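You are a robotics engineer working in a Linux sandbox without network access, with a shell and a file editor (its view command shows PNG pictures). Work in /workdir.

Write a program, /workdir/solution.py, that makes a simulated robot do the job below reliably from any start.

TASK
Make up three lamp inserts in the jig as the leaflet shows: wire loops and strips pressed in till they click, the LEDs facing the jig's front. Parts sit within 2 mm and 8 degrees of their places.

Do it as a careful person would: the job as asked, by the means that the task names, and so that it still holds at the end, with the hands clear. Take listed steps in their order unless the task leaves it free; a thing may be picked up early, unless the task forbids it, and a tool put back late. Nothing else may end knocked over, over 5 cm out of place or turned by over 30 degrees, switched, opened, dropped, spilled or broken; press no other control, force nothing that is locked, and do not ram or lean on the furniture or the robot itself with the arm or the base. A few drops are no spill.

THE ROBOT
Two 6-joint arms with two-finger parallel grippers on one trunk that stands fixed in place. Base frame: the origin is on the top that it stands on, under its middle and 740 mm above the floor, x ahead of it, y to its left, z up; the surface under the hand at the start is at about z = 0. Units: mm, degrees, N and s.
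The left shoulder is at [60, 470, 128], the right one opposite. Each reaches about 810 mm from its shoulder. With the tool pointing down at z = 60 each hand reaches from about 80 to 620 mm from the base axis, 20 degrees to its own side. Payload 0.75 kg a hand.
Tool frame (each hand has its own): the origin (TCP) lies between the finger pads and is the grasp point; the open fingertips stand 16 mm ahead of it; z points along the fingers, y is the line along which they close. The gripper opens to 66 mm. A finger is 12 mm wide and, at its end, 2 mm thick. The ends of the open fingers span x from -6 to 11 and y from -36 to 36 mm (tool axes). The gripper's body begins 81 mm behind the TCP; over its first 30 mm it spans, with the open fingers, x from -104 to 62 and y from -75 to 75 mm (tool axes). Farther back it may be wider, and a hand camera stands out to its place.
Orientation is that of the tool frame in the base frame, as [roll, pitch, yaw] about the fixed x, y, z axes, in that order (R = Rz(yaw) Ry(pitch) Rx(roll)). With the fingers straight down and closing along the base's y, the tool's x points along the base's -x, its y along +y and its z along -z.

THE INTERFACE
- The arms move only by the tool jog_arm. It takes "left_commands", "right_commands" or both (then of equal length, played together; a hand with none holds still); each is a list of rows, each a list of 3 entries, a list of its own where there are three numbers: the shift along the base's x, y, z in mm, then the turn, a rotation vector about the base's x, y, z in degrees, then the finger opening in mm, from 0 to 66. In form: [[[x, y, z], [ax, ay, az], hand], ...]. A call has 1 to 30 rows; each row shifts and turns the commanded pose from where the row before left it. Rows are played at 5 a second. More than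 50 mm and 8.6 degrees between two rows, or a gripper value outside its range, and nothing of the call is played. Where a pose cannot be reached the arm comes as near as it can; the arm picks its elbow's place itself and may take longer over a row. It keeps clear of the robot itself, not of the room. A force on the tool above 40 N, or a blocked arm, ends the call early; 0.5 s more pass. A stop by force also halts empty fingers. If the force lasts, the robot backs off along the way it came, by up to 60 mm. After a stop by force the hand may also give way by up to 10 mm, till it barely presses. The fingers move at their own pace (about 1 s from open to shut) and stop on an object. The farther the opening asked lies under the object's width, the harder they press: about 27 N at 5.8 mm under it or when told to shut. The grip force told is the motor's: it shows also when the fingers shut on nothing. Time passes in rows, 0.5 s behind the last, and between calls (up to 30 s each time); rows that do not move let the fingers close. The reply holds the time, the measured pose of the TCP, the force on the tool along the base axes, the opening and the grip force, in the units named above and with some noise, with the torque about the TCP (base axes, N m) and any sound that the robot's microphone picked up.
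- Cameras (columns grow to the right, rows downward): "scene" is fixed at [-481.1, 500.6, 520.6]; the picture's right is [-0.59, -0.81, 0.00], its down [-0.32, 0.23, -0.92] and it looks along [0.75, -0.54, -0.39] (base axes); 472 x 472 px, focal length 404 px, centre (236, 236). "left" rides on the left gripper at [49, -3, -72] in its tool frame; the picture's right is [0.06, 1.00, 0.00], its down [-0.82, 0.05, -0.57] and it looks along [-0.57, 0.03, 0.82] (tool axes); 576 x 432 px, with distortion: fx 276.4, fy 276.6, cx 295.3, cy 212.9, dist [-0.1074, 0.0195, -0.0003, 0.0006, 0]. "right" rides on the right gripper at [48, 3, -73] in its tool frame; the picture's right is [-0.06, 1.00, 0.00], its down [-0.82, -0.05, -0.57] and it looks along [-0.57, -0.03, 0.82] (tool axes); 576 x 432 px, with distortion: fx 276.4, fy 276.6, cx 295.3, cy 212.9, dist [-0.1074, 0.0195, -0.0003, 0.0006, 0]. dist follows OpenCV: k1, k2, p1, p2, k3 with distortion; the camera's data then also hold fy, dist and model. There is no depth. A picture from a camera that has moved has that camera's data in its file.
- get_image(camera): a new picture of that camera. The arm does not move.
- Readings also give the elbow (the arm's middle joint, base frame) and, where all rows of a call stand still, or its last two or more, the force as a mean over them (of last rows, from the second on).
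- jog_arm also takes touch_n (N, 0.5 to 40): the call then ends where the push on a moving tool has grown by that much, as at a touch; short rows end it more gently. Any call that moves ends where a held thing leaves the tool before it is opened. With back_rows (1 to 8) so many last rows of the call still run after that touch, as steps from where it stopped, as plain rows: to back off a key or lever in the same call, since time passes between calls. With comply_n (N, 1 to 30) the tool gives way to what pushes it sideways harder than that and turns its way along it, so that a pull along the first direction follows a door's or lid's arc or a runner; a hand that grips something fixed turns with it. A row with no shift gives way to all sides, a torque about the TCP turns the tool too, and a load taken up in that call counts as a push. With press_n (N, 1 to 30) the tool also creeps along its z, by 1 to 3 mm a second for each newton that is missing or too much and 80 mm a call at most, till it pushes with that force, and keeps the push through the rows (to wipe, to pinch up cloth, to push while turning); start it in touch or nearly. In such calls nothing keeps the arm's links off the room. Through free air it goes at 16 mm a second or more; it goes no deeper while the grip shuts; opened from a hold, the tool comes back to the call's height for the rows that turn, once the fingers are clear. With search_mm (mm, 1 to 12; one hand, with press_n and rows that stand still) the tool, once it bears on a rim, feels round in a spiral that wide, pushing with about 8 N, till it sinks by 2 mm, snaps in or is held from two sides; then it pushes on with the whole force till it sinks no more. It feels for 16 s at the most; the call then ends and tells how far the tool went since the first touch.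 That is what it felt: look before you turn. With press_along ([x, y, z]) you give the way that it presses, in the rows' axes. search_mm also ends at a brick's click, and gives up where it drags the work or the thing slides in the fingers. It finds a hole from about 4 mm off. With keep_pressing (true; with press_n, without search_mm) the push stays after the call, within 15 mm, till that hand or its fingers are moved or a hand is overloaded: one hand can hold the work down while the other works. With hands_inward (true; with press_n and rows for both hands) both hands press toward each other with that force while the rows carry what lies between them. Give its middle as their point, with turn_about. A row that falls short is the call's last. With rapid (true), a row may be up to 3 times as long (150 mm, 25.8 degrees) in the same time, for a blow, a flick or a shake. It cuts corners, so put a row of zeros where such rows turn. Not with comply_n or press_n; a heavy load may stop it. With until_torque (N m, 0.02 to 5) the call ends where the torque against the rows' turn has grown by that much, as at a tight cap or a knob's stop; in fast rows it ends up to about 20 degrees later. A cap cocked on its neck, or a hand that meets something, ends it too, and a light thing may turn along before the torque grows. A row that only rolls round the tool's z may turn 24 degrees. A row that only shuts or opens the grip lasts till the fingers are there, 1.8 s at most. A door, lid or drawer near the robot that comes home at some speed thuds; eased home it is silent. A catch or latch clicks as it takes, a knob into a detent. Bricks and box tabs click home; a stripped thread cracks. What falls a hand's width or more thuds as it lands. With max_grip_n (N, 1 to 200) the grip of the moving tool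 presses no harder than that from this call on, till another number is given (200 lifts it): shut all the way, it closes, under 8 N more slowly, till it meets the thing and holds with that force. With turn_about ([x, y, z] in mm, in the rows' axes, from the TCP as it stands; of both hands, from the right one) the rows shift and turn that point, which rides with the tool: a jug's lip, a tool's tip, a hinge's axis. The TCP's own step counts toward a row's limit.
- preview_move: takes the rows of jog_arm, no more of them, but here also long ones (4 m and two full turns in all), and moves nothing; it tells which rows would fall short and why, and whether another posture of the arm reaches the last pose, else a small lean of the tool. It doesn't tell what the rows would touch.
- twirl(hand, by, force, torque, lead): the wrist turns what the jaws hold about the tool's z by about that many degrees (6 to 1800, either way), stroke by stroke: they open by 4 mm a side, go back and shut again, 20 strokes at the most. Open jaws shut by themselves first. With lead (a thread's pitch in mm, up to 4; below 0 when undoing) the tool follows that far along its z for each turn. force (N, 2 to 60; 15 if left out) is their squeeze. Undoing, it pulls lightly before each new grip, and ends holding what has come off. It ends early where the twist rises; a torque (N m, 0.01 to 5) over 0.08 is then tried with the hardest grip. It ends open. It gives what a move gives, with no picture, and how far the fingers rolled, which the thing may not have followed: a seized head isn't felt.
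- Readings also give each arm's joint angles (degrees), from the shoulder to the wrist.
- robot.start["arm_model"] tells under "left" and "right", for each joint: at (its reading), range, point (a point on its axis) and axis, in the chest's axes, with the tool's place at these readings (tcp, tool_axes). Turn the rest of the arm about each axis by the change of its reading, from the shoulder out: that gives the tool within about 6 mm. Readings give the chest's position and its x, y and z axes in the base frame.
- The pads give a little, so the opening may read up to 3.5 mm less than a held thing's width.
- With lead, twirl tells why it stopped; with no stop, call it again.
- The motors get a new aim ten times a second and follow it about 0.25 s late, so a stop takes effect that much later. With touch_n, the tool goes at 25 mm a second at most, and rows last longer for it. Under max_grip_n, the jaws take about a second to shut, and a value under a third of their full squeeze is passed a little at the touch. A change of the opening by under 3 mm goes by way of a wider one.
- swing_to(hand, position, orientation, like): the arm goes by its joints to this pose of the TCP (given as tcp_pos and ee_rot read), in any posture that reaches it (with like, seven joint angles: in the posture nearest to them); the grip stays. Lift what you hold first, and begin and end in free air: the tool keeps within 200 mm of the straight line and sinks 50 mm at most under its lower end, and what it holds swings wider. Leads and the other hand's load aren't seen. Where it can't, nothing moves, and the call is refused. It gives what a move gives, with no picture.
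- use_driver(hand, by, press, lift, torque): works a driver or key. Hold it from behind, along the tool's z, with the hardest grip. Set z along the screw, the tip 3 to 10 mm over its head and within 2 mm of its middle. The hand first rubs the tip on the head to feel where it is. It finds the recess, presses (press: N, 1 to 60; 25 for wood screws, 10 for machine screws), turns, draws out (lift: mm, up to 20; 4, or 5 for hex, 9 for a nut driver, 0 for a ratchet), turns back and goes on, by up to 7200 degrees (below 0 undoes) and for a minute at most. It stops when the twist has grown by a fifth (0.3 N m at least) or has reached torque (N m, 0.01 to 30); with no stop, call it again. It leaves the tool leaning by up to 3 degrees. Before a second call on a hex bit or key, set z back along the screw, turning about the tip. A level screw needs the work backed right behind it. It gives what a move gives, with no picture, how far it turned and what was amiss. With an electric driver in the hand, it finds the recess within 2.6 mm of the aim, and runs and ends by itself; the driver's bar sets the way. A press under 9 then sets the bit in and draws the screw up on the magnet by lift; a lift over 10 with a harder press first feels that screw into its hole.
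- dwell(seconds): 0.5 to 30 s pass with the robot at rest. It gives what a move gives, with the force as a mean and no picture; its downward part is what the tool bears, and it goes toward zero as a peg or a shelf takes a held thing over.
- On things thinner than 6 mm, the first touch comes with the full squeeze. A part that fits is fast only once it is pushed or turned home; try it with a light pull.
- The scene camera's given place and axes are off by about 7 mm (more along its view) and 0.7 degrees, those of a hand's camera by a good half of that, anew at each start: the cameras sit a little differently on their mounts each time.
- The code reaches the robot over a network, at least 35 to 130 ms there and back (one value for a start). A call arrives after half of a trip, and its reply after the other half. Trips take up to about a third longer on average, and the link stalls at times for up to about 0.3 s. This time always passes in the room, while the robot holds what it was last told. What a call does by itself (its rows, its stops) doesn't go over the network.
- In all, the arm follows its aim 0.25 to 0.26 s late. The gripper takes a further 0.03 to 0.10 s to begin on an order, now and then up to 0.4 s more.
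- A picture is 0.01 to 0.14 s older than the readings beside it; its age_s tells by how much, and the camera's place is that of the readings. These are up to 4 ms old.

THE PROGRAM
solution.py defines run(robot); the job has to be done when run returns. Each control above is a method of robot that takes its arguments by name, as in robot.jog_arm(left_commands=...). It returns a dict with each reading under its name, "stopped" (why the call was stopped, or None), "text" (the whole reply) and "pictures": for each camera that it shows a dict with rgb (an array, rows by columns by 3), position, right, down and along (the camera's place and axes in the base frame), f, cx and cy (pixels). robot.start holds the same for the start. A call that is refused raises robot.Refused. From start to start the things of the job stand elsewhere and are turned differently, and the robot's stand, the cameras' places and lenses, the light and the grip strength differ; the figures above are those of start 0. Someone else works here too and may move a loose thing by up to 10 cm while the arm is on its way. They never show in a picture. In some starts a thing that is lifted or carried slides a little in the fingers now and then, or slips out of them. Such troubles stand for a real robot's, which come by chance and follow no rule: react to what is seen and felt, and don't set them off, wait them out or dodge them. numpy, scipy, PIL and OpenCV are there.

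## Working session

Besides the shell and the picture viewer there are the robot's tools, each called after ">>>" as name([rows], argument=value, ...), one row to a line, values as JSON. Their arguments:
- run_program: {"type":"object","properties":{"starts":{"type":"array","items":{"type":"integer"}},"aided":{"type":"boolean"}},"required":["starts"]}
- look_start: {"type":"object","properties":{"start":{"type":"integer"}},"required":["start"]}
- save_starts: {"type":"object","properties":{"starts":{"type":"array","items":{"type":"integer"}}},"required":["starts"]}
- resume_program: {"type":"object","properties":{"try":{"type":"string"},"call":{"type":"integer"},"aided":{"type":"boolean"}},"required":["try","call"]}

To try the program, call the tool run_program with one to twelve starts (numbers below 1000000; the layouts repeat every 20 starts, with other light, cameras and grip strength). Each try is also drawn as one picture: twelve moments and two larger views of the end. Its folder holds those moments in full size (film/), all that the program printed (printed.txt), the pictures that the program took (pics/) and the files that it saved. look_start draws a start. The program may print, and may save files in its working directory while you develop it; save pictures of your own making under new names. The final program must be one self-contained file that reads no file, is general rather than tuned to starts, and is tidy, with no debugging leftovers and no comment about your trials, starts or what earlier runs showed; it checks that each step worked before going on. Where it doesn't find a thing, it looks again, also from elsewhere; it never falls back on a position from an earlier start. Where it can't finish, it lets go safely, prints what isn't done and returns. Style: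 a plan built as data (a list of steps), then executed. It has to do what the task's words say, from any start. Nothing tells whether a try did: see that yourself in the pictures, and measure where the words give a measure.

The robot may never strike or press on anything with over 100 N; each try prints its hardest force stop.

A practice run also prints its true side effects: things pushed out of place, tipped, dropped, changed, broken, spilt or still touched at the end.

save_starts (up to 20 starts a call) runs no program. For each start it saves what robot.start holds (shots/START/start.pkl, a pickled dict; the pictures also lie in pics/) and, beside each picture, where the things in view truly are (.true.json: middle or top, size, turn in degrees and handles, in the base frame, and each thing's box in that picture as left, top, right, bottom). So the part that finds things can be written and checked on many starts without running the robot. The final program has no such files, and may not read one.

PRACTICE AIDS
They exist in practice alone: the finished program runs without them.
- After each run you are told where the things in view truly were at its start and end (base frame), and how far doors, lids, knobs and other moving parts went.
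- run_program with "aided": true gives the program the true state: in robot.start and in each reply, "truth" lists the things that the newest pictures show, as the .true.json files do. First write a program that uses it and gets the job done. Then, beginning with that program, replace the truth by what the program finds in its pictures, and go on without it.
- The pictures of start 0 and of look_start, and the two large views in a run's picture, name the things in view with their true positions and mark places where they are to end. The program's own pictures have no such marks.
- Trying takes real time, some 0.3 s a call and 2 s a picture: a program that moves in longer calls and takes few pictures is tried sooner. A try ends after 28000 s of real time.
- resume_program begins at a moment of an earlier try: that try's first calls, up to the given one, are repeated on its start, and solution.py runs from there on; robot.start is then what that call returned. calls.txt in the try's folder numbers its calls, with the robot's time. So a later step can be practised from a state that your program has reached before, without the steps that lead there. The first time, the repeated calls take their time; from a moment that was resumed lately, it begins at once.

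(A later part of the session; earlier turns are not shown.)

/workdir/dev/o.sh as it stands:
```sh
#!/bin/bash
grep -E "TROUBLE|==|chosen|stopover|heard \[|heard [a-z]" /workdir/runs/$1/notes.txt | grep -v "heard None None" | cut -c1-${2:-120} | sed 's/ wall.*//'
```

>>> resume_program(try="029_start52", call=199, aided=true)

```text
start 52: the program ran to its end; ended at 307 s after 9 calls; force stops 0; side effects: ins wire6 is still touched; picture: runs/031_start52/film.png
truly, at the start (base frame, mm): switch cap middle [427.0, 254.0, 11.0], turned 134.0 degrees; switch cap middle [-15.0, 329.0, 11.0], turned -173.0 degrees; wire loop middle [189.0, -229.0, 24.0], turned -90.0 degrees; wire loop middle [189.0, -274.0, 24.0], turned -90.0 degrees; light strip middle [317.0, 348.0, 156.0], turned 180.0 degrees; wire loop middle [189.0, -319.0, 24.0], turned -90.0 degrees; wire loop middle [241.0, -229.0, 24.0], turned -90.0 degrees; light strip middle [317.0, 290.0, 156.0], turned 180.0 degrees; wire loop middle [241.0, -274.0, 24.0], turned -90.0 degrees; wire loop middle [241.0, -321.0, 24.0], turned -90.0 degrees; light strip middle [317.0, 232.0, 156.0], turned 180.0 degrees; insert leaflet middle [483.0, -133.0, 133.0], turned -82.0 degrees; led stick middle [307.0, -532.0, 44.0], turned -90.0 degrees; battery middle [263.0, -532.0, 35.0], turned -90.0 degrees; led stick middle [307.0, -580.0, 44.0], turned -90.0 degrees; battery middle [263.0, -580.0, 35.0], turned -90.0 degrees
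truly, at the end (base frame, mm): switch cap middle [217.0, 90.0, 23.0], turned 178.0 degrees; switch cap middle [217.0, 0.0, 22.0], turned -179.0 degrees; switch cap middle [216.0, -90.0, 23.0], turned -179.0 degrees; wire loop middle [232.0, 0.0, 28.0], turned 2.0 degrees; wire loop middle [207.0, 91.0, 28.0], turned 0.0 degrees; wire loop middle [231.0, 90.0, 28.0], turned 0.0 degrees; wire loop middle [241.0, -229.0, 24.0], turned -90.0 degrees; wire loop middle [241.0, -274.0, 24.0], turned -90.0 degrees; wire loop middle [206.0, 7.0, 28.0], turned 1.0 degrees; insert leaflet middle [483.0, -133.0, 133.0], turned -82.0 degrees
      {'name': 'switch cap', 'centre': [216.0, -1.0, 23.0], 'size': [46.0, 42.0, 21.0], 'yaw': -179.0, 'tilt': 0, 'foot_top_z': [12.0, 33.0]}
      {'name': 'wire loop', 'centre': [231.0, 0.0, 28.0], 'size': [2.0, 16.0, 25.0], 'yaw': 2.0, 'tilt': 0, 'foot_top_z': [16.0, 41.0]}
      {'name': 'wire loop', 'centre': [207.0, 1.0, 28.0], 'size': [2.0, 16.0, 25.0], 'yaw': 1.0, 'tilt': 0, 'foot_top_z': [15.0, 40.0]}
0 {'max_grip_n': 10} [208.6, -1.9, 51.8] [-0.2, 0.1, -0.5] 1.6 11.8 None None 302.8
      {'name': 'switch cap', 'centre': [216.0, -1.0, 23.0], 'size': [46.0, 42.0, 21.0], 'yaw': -179.0, 'tilt': 1, 'foot_top_z': [12.0, 33.0]}
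      {'name': 'wire loop', 'centre': [231.0, 0.0, 28.0], 'size': [2.0, 16.0, 25.0], 'yaw': 2.0, 'tilt': 1, 'foot_top_z': [16.0, 41.0]}
      {'name': 'wire loop', 'centre': [207.0, 1.0, 28.0], 'size': [2.0, 16.0, 25.0], 'yaw': 1.0, 'tilt': 1, 'foot_top_z': [15.0, 40.0]}
0 {'max_grip_n': 4} [208.8, -1.6, 51.8] [2.9, 5.4, 1.1] 1.8 3.6 None None 303.8
      {'name': 'switch cap', 'centre': [216.0, 0.0, 23.0], 'size': [46.0, 42.0, 21.0], 'yaw': -179.0, 'tilt': 0, 'foot_top_z': [12.0, 33.0]}
      {'name': 'wire loop', 'centre': [231.0, 0.0, 28.0], 'size': [2.0, 16.0, 25.0], 'yaw': 2.0, 'tilt': 0, 'foot_top_z': [16.0, 41.0]}
      {'name': 'wire loop', 'centre': [208.0, 1.0, 28.0], 'size': [2.0, 16.0, 25.0], 'yaw': 1.0, 'tilt': 1, 'foot_top_z': [15.0, 40.0]}
0 {'max_grip_n': 1} [208.6, -2.0, 51.7] [0.6, -0.4, -0.2] 1.8 2.4 None None 304.8
      {'name': 'switch cap', 'centre': [216.0, -1.0, 23.0], 'size': [46.0, 42.0, 21.0], 'yaw': -179.0, 'tilt': 0, 'foot_top_z': [12.0, 33.0]}
      {'name': 'wire loop', 'centre': [231.0, 0.0, 28.0], 'size': [2.0, 16.0, 25.0], 'yaw': 2.0, 'tilt': 0, 'foot_top_z': [16.0, 41.0]}
      {'name': 'wire loop', 'centre': [207.0, 1.0, 28.0], 'size': [2.0, 16.0, 25.0], 'yaw': 1.0, 'tilt': 1, 'foot_top_z': [15.0, 40.0]}
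8.9 {} [207.8, -3.7, 50.9] [0.2, -2.0, -0.7] 9.2 0.0 pop None 306.3
      {'name': 'switch cap', 'centre': [217.0, 0.0, 22.0], 'size': [46.0, 42.0, 21.0], 'yaw': -179.0, 'tilt': 0, 'foot_top_z': [12.0, 33.0]}
      {'name': 'wire loop', 'centre': [206.0, 7.0, 28.0], 'size': [2.0, 16.0, 25.0], 'yaw': 1.0, 'tilt': 14, 'foot_top_z': [15.0, 40.0]}
```

```bash
cd /workdir && dev/o.sh 029_start54 160 | head -24; grep -E "front|\] cap " runs/029_start54/notes.txt | head -30; grep -h "front -" runs/029*/notes.txt | head -20
```

```text
[0] == 0 find the jig, the racks and the leaflet
[18] == 1 cap in the right ring
[18] chosen cap 0.29 left [122.85 175.62   0.  ] 6.36 0.24
[46] == 2 cap in the left ring
[46] chosen cap 0.68 left [98.22  8.86 -0.  ] 6.36 0.56
[48] TROUBLE the cap isn't seen where it was
[48] == 2 cap in the left ring
[51] stopover 5.56 right [ 50.37 -61.35   0.  ] [128. 128.   0.] [-11.16   0.    20.53 173.87  -0.    46.59]
[70] chosen cap 0.27 left [128.76 129.37   0.  ] 6.36 0.24
[97] == 3 cap in the middle ring
[97] stopover 20.28 left [545.21 243.34   0.  ] [128. 176.   0.] [-10.77   2.29  30.46  13.08 124.46  -6.81]
[99] TROUBLE the cap's tab is on its other side
[99] == 3 cap in the middle ring
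[99] chosen cap inf left [545.27 243.33  -0.  ] 6.36 5.04
[99] TROUBLE no hand can take the cap there
[99] == 3 cap in the middle ring
[99] chosen cap inf left [545.27 243.33  -0.  ] 6.36 5.04
[99] TROUBLE no hand can take the cap there
[99] == 3 cap in the middle ring
[99] chosen cap inf left [545.27 243.33  -0.  ] 6.36 5.04
[99] TROUBLE no hand can take the cap there
[99] == 3 cap in the middle ring
[99] chosen cap inf left [545.27 243.33  -0.  ] 6.36 5.04
[99] TROUBLE no hand can take the cap there
[18] cap 0.92 0.78 [123.36 175.72   1.07] 57.50
[18] cap 0.80 0.84 [98.19  9.23 -0.44] 110.56
[18] cap 0.77 0.30 [584.56 370.01   1.08] -91.28
[18] cap 0.64 0.42 [543.66 243.73   4.47] -73.88
[18] cap 0.59 0.32 [525.86 377.26   4.05] -90.35
[18] cap 0.63 0.83 [543.37 243.82   2.25] -72.85
[21] front 0.02 0.02
[23] front 0.02 0.04
[32] front 0.08 0.12
[51] cap 0.66 0.82 [ 50.44 -61.09   0.63] 109.82
[53] front 0.07 0.07
[55] front 0.07 0.15
[99] front -0.03 -0.03
[123] == 5 front loop in the left ring wall 448
[173] == 9 front loop in the right ring wall 573
[69] front -0.01 -0.00
[78] front -0.02 -0.02
[82] front -0.01 -0.03
[85] front -0.00 -0.00
[89] front -0.08 -0.08
[99] front -0.03 -0.03
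```

```bash
cd /workdir && wc -l src/* && cat dev/build.sh && cat src/k_work.py
```

```text
    65 src/a_math.py
    69 src/b_shapes_core.py
   107 src/b_shapes_parts.py
   245 src/c_vision.py
    57 src/d_kinematics.py
   154 src/e_room.py
    72 src/f_belief.py
   259 src/g_arm.py
   156 src/h_things.py
   326 src/i_bench.py
   113 src/j_grasps.py
   418 src/k_work.py
  2041 total
#!/bin/bash
# build.sh LAST LOUD [RESUME]
cd /workdir; { cat src/*.py; echo; echo "LAST, LOUD, RESUME = ${1:-99}, ${2:-0}, '${3}'"; cat dev/harness.py; } > solution.py; python3 -m py_compile solution.py


# ---------------------------------------------------------------- taking a part and putting it in

GRASPING, HOVERING = np.array([(0.8, 0.8, 1.0, 1.5, 1.5, 1.2), (0.6, 0.6, 1.4, 1.5, 1.5, 1.2)])
SEARCH = [(0, 0), (0, 0), (0, 0), (0, 0.9), (0.9, 0), (0, -0.9), (-0.9, 0)]


def glance(bench, arm, part, grasp, cues):
    """Looks at a strip's face, since the grasp shows only its edge."""
    tools = [part.at @ flat(0, 0, 0, yaw) @ backed(grasp.coming, STANDOFF + 10) for yaw in (40, -40, 28, -28)]
    tools.sort(key=lambda tool: tool[:3, 2] @ part.at[:3, 0] > 0)
    gaps = bench.room(arm).clearance(inverse(arm.side, np.array(tools)))
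    if gaps.max() > 8 and bench.reach(arm, tools[np.argmax(gaps > 8)]):
        bench.look(arm, *cues)


def sight(bench, arm, part, cues):
    """Measures a part that is about to be taken. One that has left the table's spot is given up for lost."""
    if not bench.look(arm, *cues)[-1]:
        if part.parent is None:
            bench.forget(part)
        raise Trouble(f"the {part.kind.name} isn't seen where it was")


def grip(bench, way):
    """Shuts a hand on a part."""
    arm, part, grasp = way.arm, way.part, way.grasp
    if np.isinf(way.cost):
        raise Trouble(f"no hand can take the {part.kind.name} there")
    arm.opening, arm.grasp = grasp.opening, grasp
    part.misses += (grasp,)
    cues = [part] if part.parent is None else [part.parent, part]
    bench.make_room(arm, backed(part.at @ grasp.coming, STANDOFF), part.at @ grasp.coming)
    if part.kind is STRIP:
        glance(bench, arm, part, grasp, cues)
    bench.travel(arm, backed(part.at @ grasp.coming, STANDOFF))
    for distance in (16, 0):
        sight(bench, arm, part, cues)
        arm.settle(backed(part.at @ grasp.coming, distance), TIP, GRASPING * (2.5 if distance else 1), 6)
    before = inv(arm.at) @ part.at
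    arm.set_opening(0)
    DEBUG(1, "shut", arm.width, arm.squeeze, twist_of(before @ grasp.coming))
    if not grasp.holds(arm.width):
        bench.belief.loosen(part.index, SEATED * 2)
        arm.set_opening(grasp.opening)
        raise Trouble(f"the fingers didn't get hold of the {part.kind.name}")
    part.misses = part.misses[:-1]
    off = twist_of(pose(-TIP) @ before @ grasp.coming @ pose(TIP)) * (1, 0, 1, 0, 1, 0)
    arm.pinch.put(pose(TIP), PINCHED, arm)
    askew = np.r_[np.zeros(5), grasp.skew / 2]
    part.put(nudge(off) @ pose(-TIP) @ inv(grasp.tool) @ nudge(-askew), 0.7 * askew, arm.pinch)


def pick_up(bench, way):
    grip(bench, way)
    way.arm.glide(pose(Z * HANDLING[way.part.kind].lift) @ way.arm.at, 0.2)


class Insertion:
    """Brings the part that an arm holds into a seat of a holder."""

    def __init__(self, bench, arm, holder, seat, handling=None):
        self.bench, self.arm, self.part, self.holder, self.seat = bench, arm, bench.held(arm), holder, seat
        self.handling, self.watcher, self.earlier = handling or HANDLING[self.part.kind], None, len(bench.sounds)

    @property
    def point(self):
        return (inv(self.arm.at) @ self.part.at)[:3, 3]

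    @property
    def clicked(self):
        """A click that follows a pop may be another part's, so it counts only with this part at its seat."""
        sounds = self.bench.sounds[self.earlier:]
        return sum(sounds) > 0 or sounds[-1:] == [1] and abs(self.left()[2]) < 3.5

    def seated(self, height=0.0, aside=(0, 0)):
        """The tool's pose with the part that far from its seat."""
        return self.holder.at @ self.seat @ pose((*aside, height)) @ inv(self.part.at) @ self.arm.at

    def over(self, height, aside=(0, 0)):
        """The tool's pose, that high over the mouth, from which the shoulder alone lowers the part into it."""
        entered = inverse(self.arm.side, self.seated(self.handling.mouth - 1, aside))
        return forward(self.arm.side, entered + self.arm.shoulder_turn(entered, self.point, height + 1))

    def outlook(self):
        """The tool's pose for a first look at the holder: off to the side, where the hand and its load don't hide it."""
        tool, target = self.over(18), self.holder.at[:3, 3] + 8 * Z
        camera, sight = (tool @ self.arm.camera.local)[:3, 3], tool[:3, :3] @ turn(Y * -4) @ Z
        shift = target - camera - sight * (target[2] - camera[2]) / sight[2]
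        tools = np.array([pose(shift * min(1, most / norm(shift))) @ tool for most in (0, 25, 40, 60)])
        roomy = self.bench.room(self.arm, []).clearance(inverse(self.arm.side, tools)) > 10
        return tools[np.flatnonzero(roomy).max(initial=0)]

    def left(self):
        return self.arm.error(self.seated(), self.point)

    def look(self, slid, *landmarks):
        """Measures the part and its holder. Tells whether both were seen, and the part's place over the seat is well known."""
        bench = self.bench
        if not self.arm.grasp.holds(self.arm.width):
            raise Trouble(f"the {self.part.kind.name} has left the fingers")
        bench.belief.loosen(self.arm.pinch.index, SLID * slid)
        seen = np.any([bench.look(arm, self.part, *landmarks, self.holder) for arm in filter(None, (self.watcher, self.arm))], 0)
        doubt = np.sqrt(np.diag(bench.belief.expect(self.holder, self.part)[1]))
        DEBUG(1, "doubt", seen, doubt, "pinch", bench.belief.mean[self.arm.pinch.index])
        return seen[0] and seen[-1] and doubt[:2].max() < 1.3

    def post_watcher(self, bearing):
        """Brings the other hand's camera to where it sees the part and its seat."""
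        other, place = self.bench.other(self.arm), self.holder.at @ self.seat @ pose(Z * (self.handling.mouth + 8))
        other.opening = WIDE
        postures = [self.arm.joints, *inverse(self.arm.side, np.array([self.outlook(), self.over(14), self.seated()]))]
        tool = self.bench.vantage(other, place, 30, bearing, (130, 160, 195, 235, 280), postures)
        if tool is not None and self.bench.reach(other, tool):
            self.watcher = other

    def approach(self, bearing):
        """Brings the part over its holder, watched by the other hand from that bearing, if any."""
        bench = self.bench
        if bearing is not None:
            self.post_watcher(bearing)
        if not self.watcher:
            bench.make_room(self.arm, self.outlook(), self.seated())
        bench.travel(self.arm, self.outlook())
        bench.belief.loosen(self.holder.index, SEATED * 0.5 * self.handling.clicks)
        self.look(1, *bench.all(JIG))
        self.arm.glide(self.over(12), 0.3)

    def hover(self, aside):
        """Brings the part just over the mouth, until a look calls for little change. Tells whether it is sure to be there."""
        self.arm.settle(self.over(3.5, aside), self.point, HOVERING * 2, 4)
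        for _ in range(3):
            sure = self.look(0.4)
            off = self.arm.error(self.over(3, aside), self.point)
            self.arm.settle(self.over(3, aside), self.point, HOVERING)
            if norm(off[:2]) < 2.2 and norm(off[3:]) < 4:
                return sure
        return False

    def lower(self):
        """Lowers the part to where it is in the funnel or through it."""
        arm, handling = self.arm, self.handling
        for _ in range(4):
            steps = arm.shoulder_turn(arm.joints, self.point, self.left()[2] + handling.throat - 2)
            arm.advance(steps, False)
            if -self.left()[2] < handling.mouth + 1.2:
                return
            DEBUG(1, "lower", self.left())
            arm.note_droop(np.sign(steps), 0.4)

    def ease(self):
        self.arm.push(np.zeros(6), -Z * 2, self.point)
        DEBUG(1, "eased", self.left(), self.clicked, self.arm.reply[self.arm.side + "_ft_force"])

    def press(self, extra=0):
        """Pushes the part down, the harder the longer it sticks, till it sits firmly; then eases off. Tells whether it is home."""
        arm, handling, force, before = self.arm, self.handling, 0, np.inf
        for _ in range(24):
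            left = self.left()
            height = -left[2]
            DEBUG(1, "press", force, left, self.clicked, arm.reply[arm.side + "_ft_force"])
            stuck, before = before - height < 0.6, height
            if force and stuck and (self.clicked if handling.clicks else height < 1.5):
                self.ease()
                if self.clicked or not handling.clicks:
                    return True
            force += 3 * (stuck or self.clicked and not force)
            limit = 6 if height > handling.throat - 0.5 else handling.push + extra
            if force > limit or height < -4 or norm(left[:2]) > 4 or norm(left[3:]) > 8:
                break
            sinking = 1 if stuck or self.clicked else 3
            aside = left[:2] * max(0, 1 - 0.8 / (norm(left[:2]) + 1e-9))
            arm.push(arm.steps_for(np.r_[0.7 * aside, -sinking, 0.7 * left[3:]], self.point, HOVERING), -Z * force, self.point)
        self.ease()
        return self.clicked

    def drive(self):
        """Presses again and again while the part is seen to be in its holder, which would come along if it were lifted.

        Tells whether it is in the holder.
        """
        for extra in (0, 3, 6):
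            if self.press(extra * self.handling.clicks):
                break
            self.bench.belief.loosen(self.arm.depends[:6], ASTRAY / 2)
            self.look(1)
            left = self.left()
            if -left[2] > self.handling.throat - 0.5 or norm(left[:2]) > 2.5 or norm(left[3:]) > 10:
                return False
        return True

    def run(self):
        """Tries until the part is in its holder, each time a little differently."""
        bearings = {0: None, 2: 55, 5: 10} if self.part.kind is CAP else {0: 25, 3: 45, 5: 10}
        for attempt, aside in enumerate(SEARCH):
            if attempt in bearings and not self.clicked:
                self.approach(bearings[attempt])
            if self.clicked or self.hover(aside) or attempt > 2:
                self.lower()
                if self.drive():
                    return
            self.arm.glide(pose(Z * (self.left()[2] + self.handling.mouth + 10)) @ self.arm.at, 0.2)
        raise Trouble(f"the {self.part.kind.name} doesn't go in")

    def let_go(self):
        """Opens the fingers and draws them back. A part that pops out as they open is pressed in again first."""
        arm = self.arm
        for _ in range(3):
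            was_clicked = self.clicked
            arm.set_opening(arm.grasp.width + 7)
            if self.clicked or not was_clicked:
                break
            arm.set_opening(0)
            self.press()
        else:
            arm.set_opening(arm.grasp.width + 7)
        clicked = self.clicked
        self.part.put(self.seat, SEATED, self.holder)
        arm.glide(backed(arm.at, STANDOFF), 0.2)
        return clicked and self.bench.sounds[-1] == 1

    def check(self, clicked):
        """Looks whether the cap sits right, and counts whether the parts in it are all clicked in."""
        bench, part = self.bench, self.part
        cap = part if part.kind is CAP else self.holder
        bench.belief.loosen(cap.index, SEATED * self.handling.clicks)
        cap.home = sits_right(bench, cap, filter(None, (self.arm, self.watcher)))
        DEBUG(1, "seated", clicked, cap.home, twist_of(cap.local))
        if self.handling.clicks:
            mates = bench.inside(cap)
            elsewhere = [each for each in bench.all(LOOP) + bench.all(STRIP) if each.home and each not in mates]
            for each in mates:
                each.home = sum(bench.sounds) >= len(mates + elsewhere) or each is part and clicked
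        for each in (cap, part):
            if not each.home:
                raise Trouble(f"the {each.kind.name} doesn't sit right")


def sits_right(bench, cap, arms):
    """Looks whether a cap sits in its ring; from elsewhere too, if the cameras of these arms don't show it."""
    seen = any([bench.look(arm, cap.parent, cap)[-1] for arm in arms])
    for arm, bearing in itertools.product(bench.arms.values(), (30, 100)):
        tool = None if seen else bench.vantage(arm, cap.at, 55, bearing, (160, 195, 235))
        if tool is not None and bench.reach(arm, tool):
            seen = bench.look(arm, *bench.all(JIG), cap.parent, cap)[-1]
    off = twist_of(cap.local)
    return seen and norm(off[:3]) < 2.2 and norm(off[3:]) < 6


def set_down(bench, arm, spot):
    """Stands the held part on the table."""
    part = bench.held(arm)
    insertion = Insertion(bench, arm, Frame(bench.belief, spot, np.zeros(6)), np.eye(4), HANDLING[CAP])
    bench.travel(arm, insertion.seated(35))
    bench.look(arm, part)
    arm.settle(insertion.seated(7), insertion.point, HOVERING * 3, 4)
    insertion.press()
    spot = flat(*part.at[:2, 3], 0, yaw_of(part.at))
    insertion.let_go()
    part.put(spot, np.array(STANDING) * (0.1, 0.1, 1, 1, 1, 0.5))
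    sight(bench, arm, part, [part])


def put_back(bench, arm):
    """Frees a hand: a part from a rack goes back into it, and a cap, or a part that won't, onto a free spot."""
    part = bench.held(arm)
    part.misses += (arm.grasp,)
    if part.kind in STOWING:
        with contextlib.suppress(Trouble):
            rack, handling = STOWING[part.kind]
            insertion = Insertion(bench, arm, bench.all(rack)[0], part.slot, handling)
            insertion.run()
            return insertion.let_go()
    spots = np.array([flat(*place, yaw) for place in free_spots(bench) for yaw in range(0, 360, 30)])
    postures = inverse(arm.side, pose(Z * 15) @ spots @ inv(part.at) @ arm.at)
    ease = np.minimum(bench.room(arm, []).clearance(postures), in_range(postures))
    set_down(bench, arm, spots[np.argmax(np.minimum(ease, 12))])


def find_again(bench):
    """Looks for the caps that aren't known, first round the place where one was last seen."""
    place = bench.lost[-1][1] if bench.lost else bench.all(JIG)[0].at[:3, 3] * [1, 1, 0]
    for photo in bench.outlooks(place):
        bench.find_caps([photo])
        if len(bench.all(CAP)) == 3:
            return


def recover(bench):
    """After a trouble, takes stock of what the hands hold and draws them back from what they may touch."""
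    for arm in bench.arms.values():
        with contextlib.suppress(Trouble):
            arm.steady()
        part = bench.held(arm)
        if part and not arm.grasp.holds(arm.width):
            bench.forget(part)
            part = None
        if bench.room(arm).clearance(arm.joints)[0] < 8:
            bench.belief.loosen(arm.depends[:6], ASTRAY)
            with contextlib.suppress(Trouble):
                arm.glide(pose(Z * 25) @ arm.at if part else backed(arm.at, STANDOFF), 0.2)


def free_hands(bench, kinds):
    for arm in bench.loaded():
        try:
            if bench.held(arm).kind in kinds:
                put_back(bench, arm)
        except Trouble as trouble:
            print(f"putting back: {trouble}")
            DEBUG(1, "TROUBLE", trouble)
            recover(bench)


# ---------------------------------------------------------------- the plan

class Survey:
    name, tries = "find the jig, the racks and the leaflet", 2

    def ready(self, bench):
        return True

    def done(self, bench):
        return bench.surveyed

    def do(self, bench):
        bench.survey()


class Fit:
    """A part goes into a ring, if it is a cap, or else into a seat of the cap in that ring."""
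    tries = 8

    def __init__(self, name, kind, ring, seat):
        self.name, self.kind, self.ring, self.seat = f"{name} in the {('right', 'middle', 'left')[ring]} ring", kind, ring, seat

    def holder(self, bench):
        ring = bench.all(RING)[self.ring]
        return ring if self.kind is CAP else next((cap for cap in bench.all(CAP) if cap.parent is ring and cap.home), None)

    def occupant(self, bench):
        return next((part for part in bench.inside(self.holder(bench)) if np.allclose(part.nominal, self.seat)), None)

    def ready(self, bench):
        return bench.surveyed and self.holder(bench) is not None

    def done(self, bench):
        return self.ready(bench) and getattr(self.occupant(bench), "home", False)

    def fetch(self, bench):
        """Picks up a part for this step, by a grasp that can also put it in. Gives the arm that holds it."""
        goal, occupant = self.holder(bench).at @ self.seat, self.occupant(bench)
        if self.kind is CAP and len(bench.all(CAP)) < 3:
            find_again(bench)
        parts = [occupant] if occupant else bench.loose(self.kind)
        if not parts:
            raise Trouble(f"no {self.kind.name} is found")
        way = choose(bench, parts, [goal])
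        if self.kind is CAP and way.cost > 12 and (stopover := choose_stopover(bench, parts, goal)).cost + 5 < way.cost:
            DEBUG(1, "stopover", stopover.cost, stopover.arm.side, stopover.part.at[:3, 3], stopover.goal[:3, 3], twist_of(stopover.grasp.coming))
            pick_up(bench, stopover)
            set_down(bench, stopover.arm, stopover.goal)
            way = choose(bench, [stopover.part], [goal])
        DEBUG(1, "chosen", self.kind.name, way.cost, way.arm.side, way.part.at[:3, 3], way.grasp.width, way.grasp.cost)
        pick_up(bench, way)
        return way.arm

    def do(self, bench):
        holder, occupant = self.holder(bench), self.occupant(bench)
        free_hands(bench, [kind for kind in HANDLING if occupant or kind is not self.kind])
        if occupant and HANDLING[self.kind].clicks:
            way = choose(bench, [occupant], [holder.at @ self.seat])
            grip(bench, way)
            insertion = Insertion(bench, way.arm, holder, self.seat)
            if not insertion.drive():
                insertion.run()
        else:
            holding = [arm for arm in bench.loaded() if bench.held(arm).kind is self.kind]
            insertion = Insertion(bench, holding[0] if holding else self.fetch(bench), holder, self.seat)
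            insertion.run()
        insertion.check(insertion.let_go())


PLAN = ([Survey()]
        + [Fit("cap", CAP, ring, np.eye(4)) for ring in (0, 2, 1)]
        + [Fit(name, LOOP, ring, pose((x, 0, 3.8))) for ring in (2, 1, 0) for name, x in (("back loop", -POST_X), ("front loop", POST_X))]
        + [Fit("strip", STRIP, ring, pose((0, 0, 12.7))) for ring in (0, 1, 2)])


def execute(bench, plan):
    """Always works on the first step that isn't done, so a step that has come undone is done again.

    A cap or strip that is still in the hand after every second trouble is put back, to be taken afresh.
    """
    tries = {step: step.tries for step in plan}
    while step := next((step for step in plan if tries[step] and step.ready(bench) and not step.done(bench)), None):
        DEBUG(1, "==", plan.index(step), step.name, bench)
        tries[step] -= 1
        try:
            step.do(bench)
        except Trouble as trouble:
            print(f"{step.name}: {trouble}")
            DEBUG(1, "TROUBLE", trouble)
            recover(bench)
            if tries[step] % 2 == 0:
                free_hands(bench, (CAP, STRIP))
    free_hands(bench, HANDLING)


def run(robot):
    bench = Bench(robot)
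    execute(bench, PLAN)
    for arm in bench.arms.values():
        with contextlib.suppress(Trouble):
            bench.park(arm)
    undone = [step.name for step in PLAN if not step.done(bench)]
    print("Not done: " + "; ".join(undone) if undone else "All three inserts are made up.")
```

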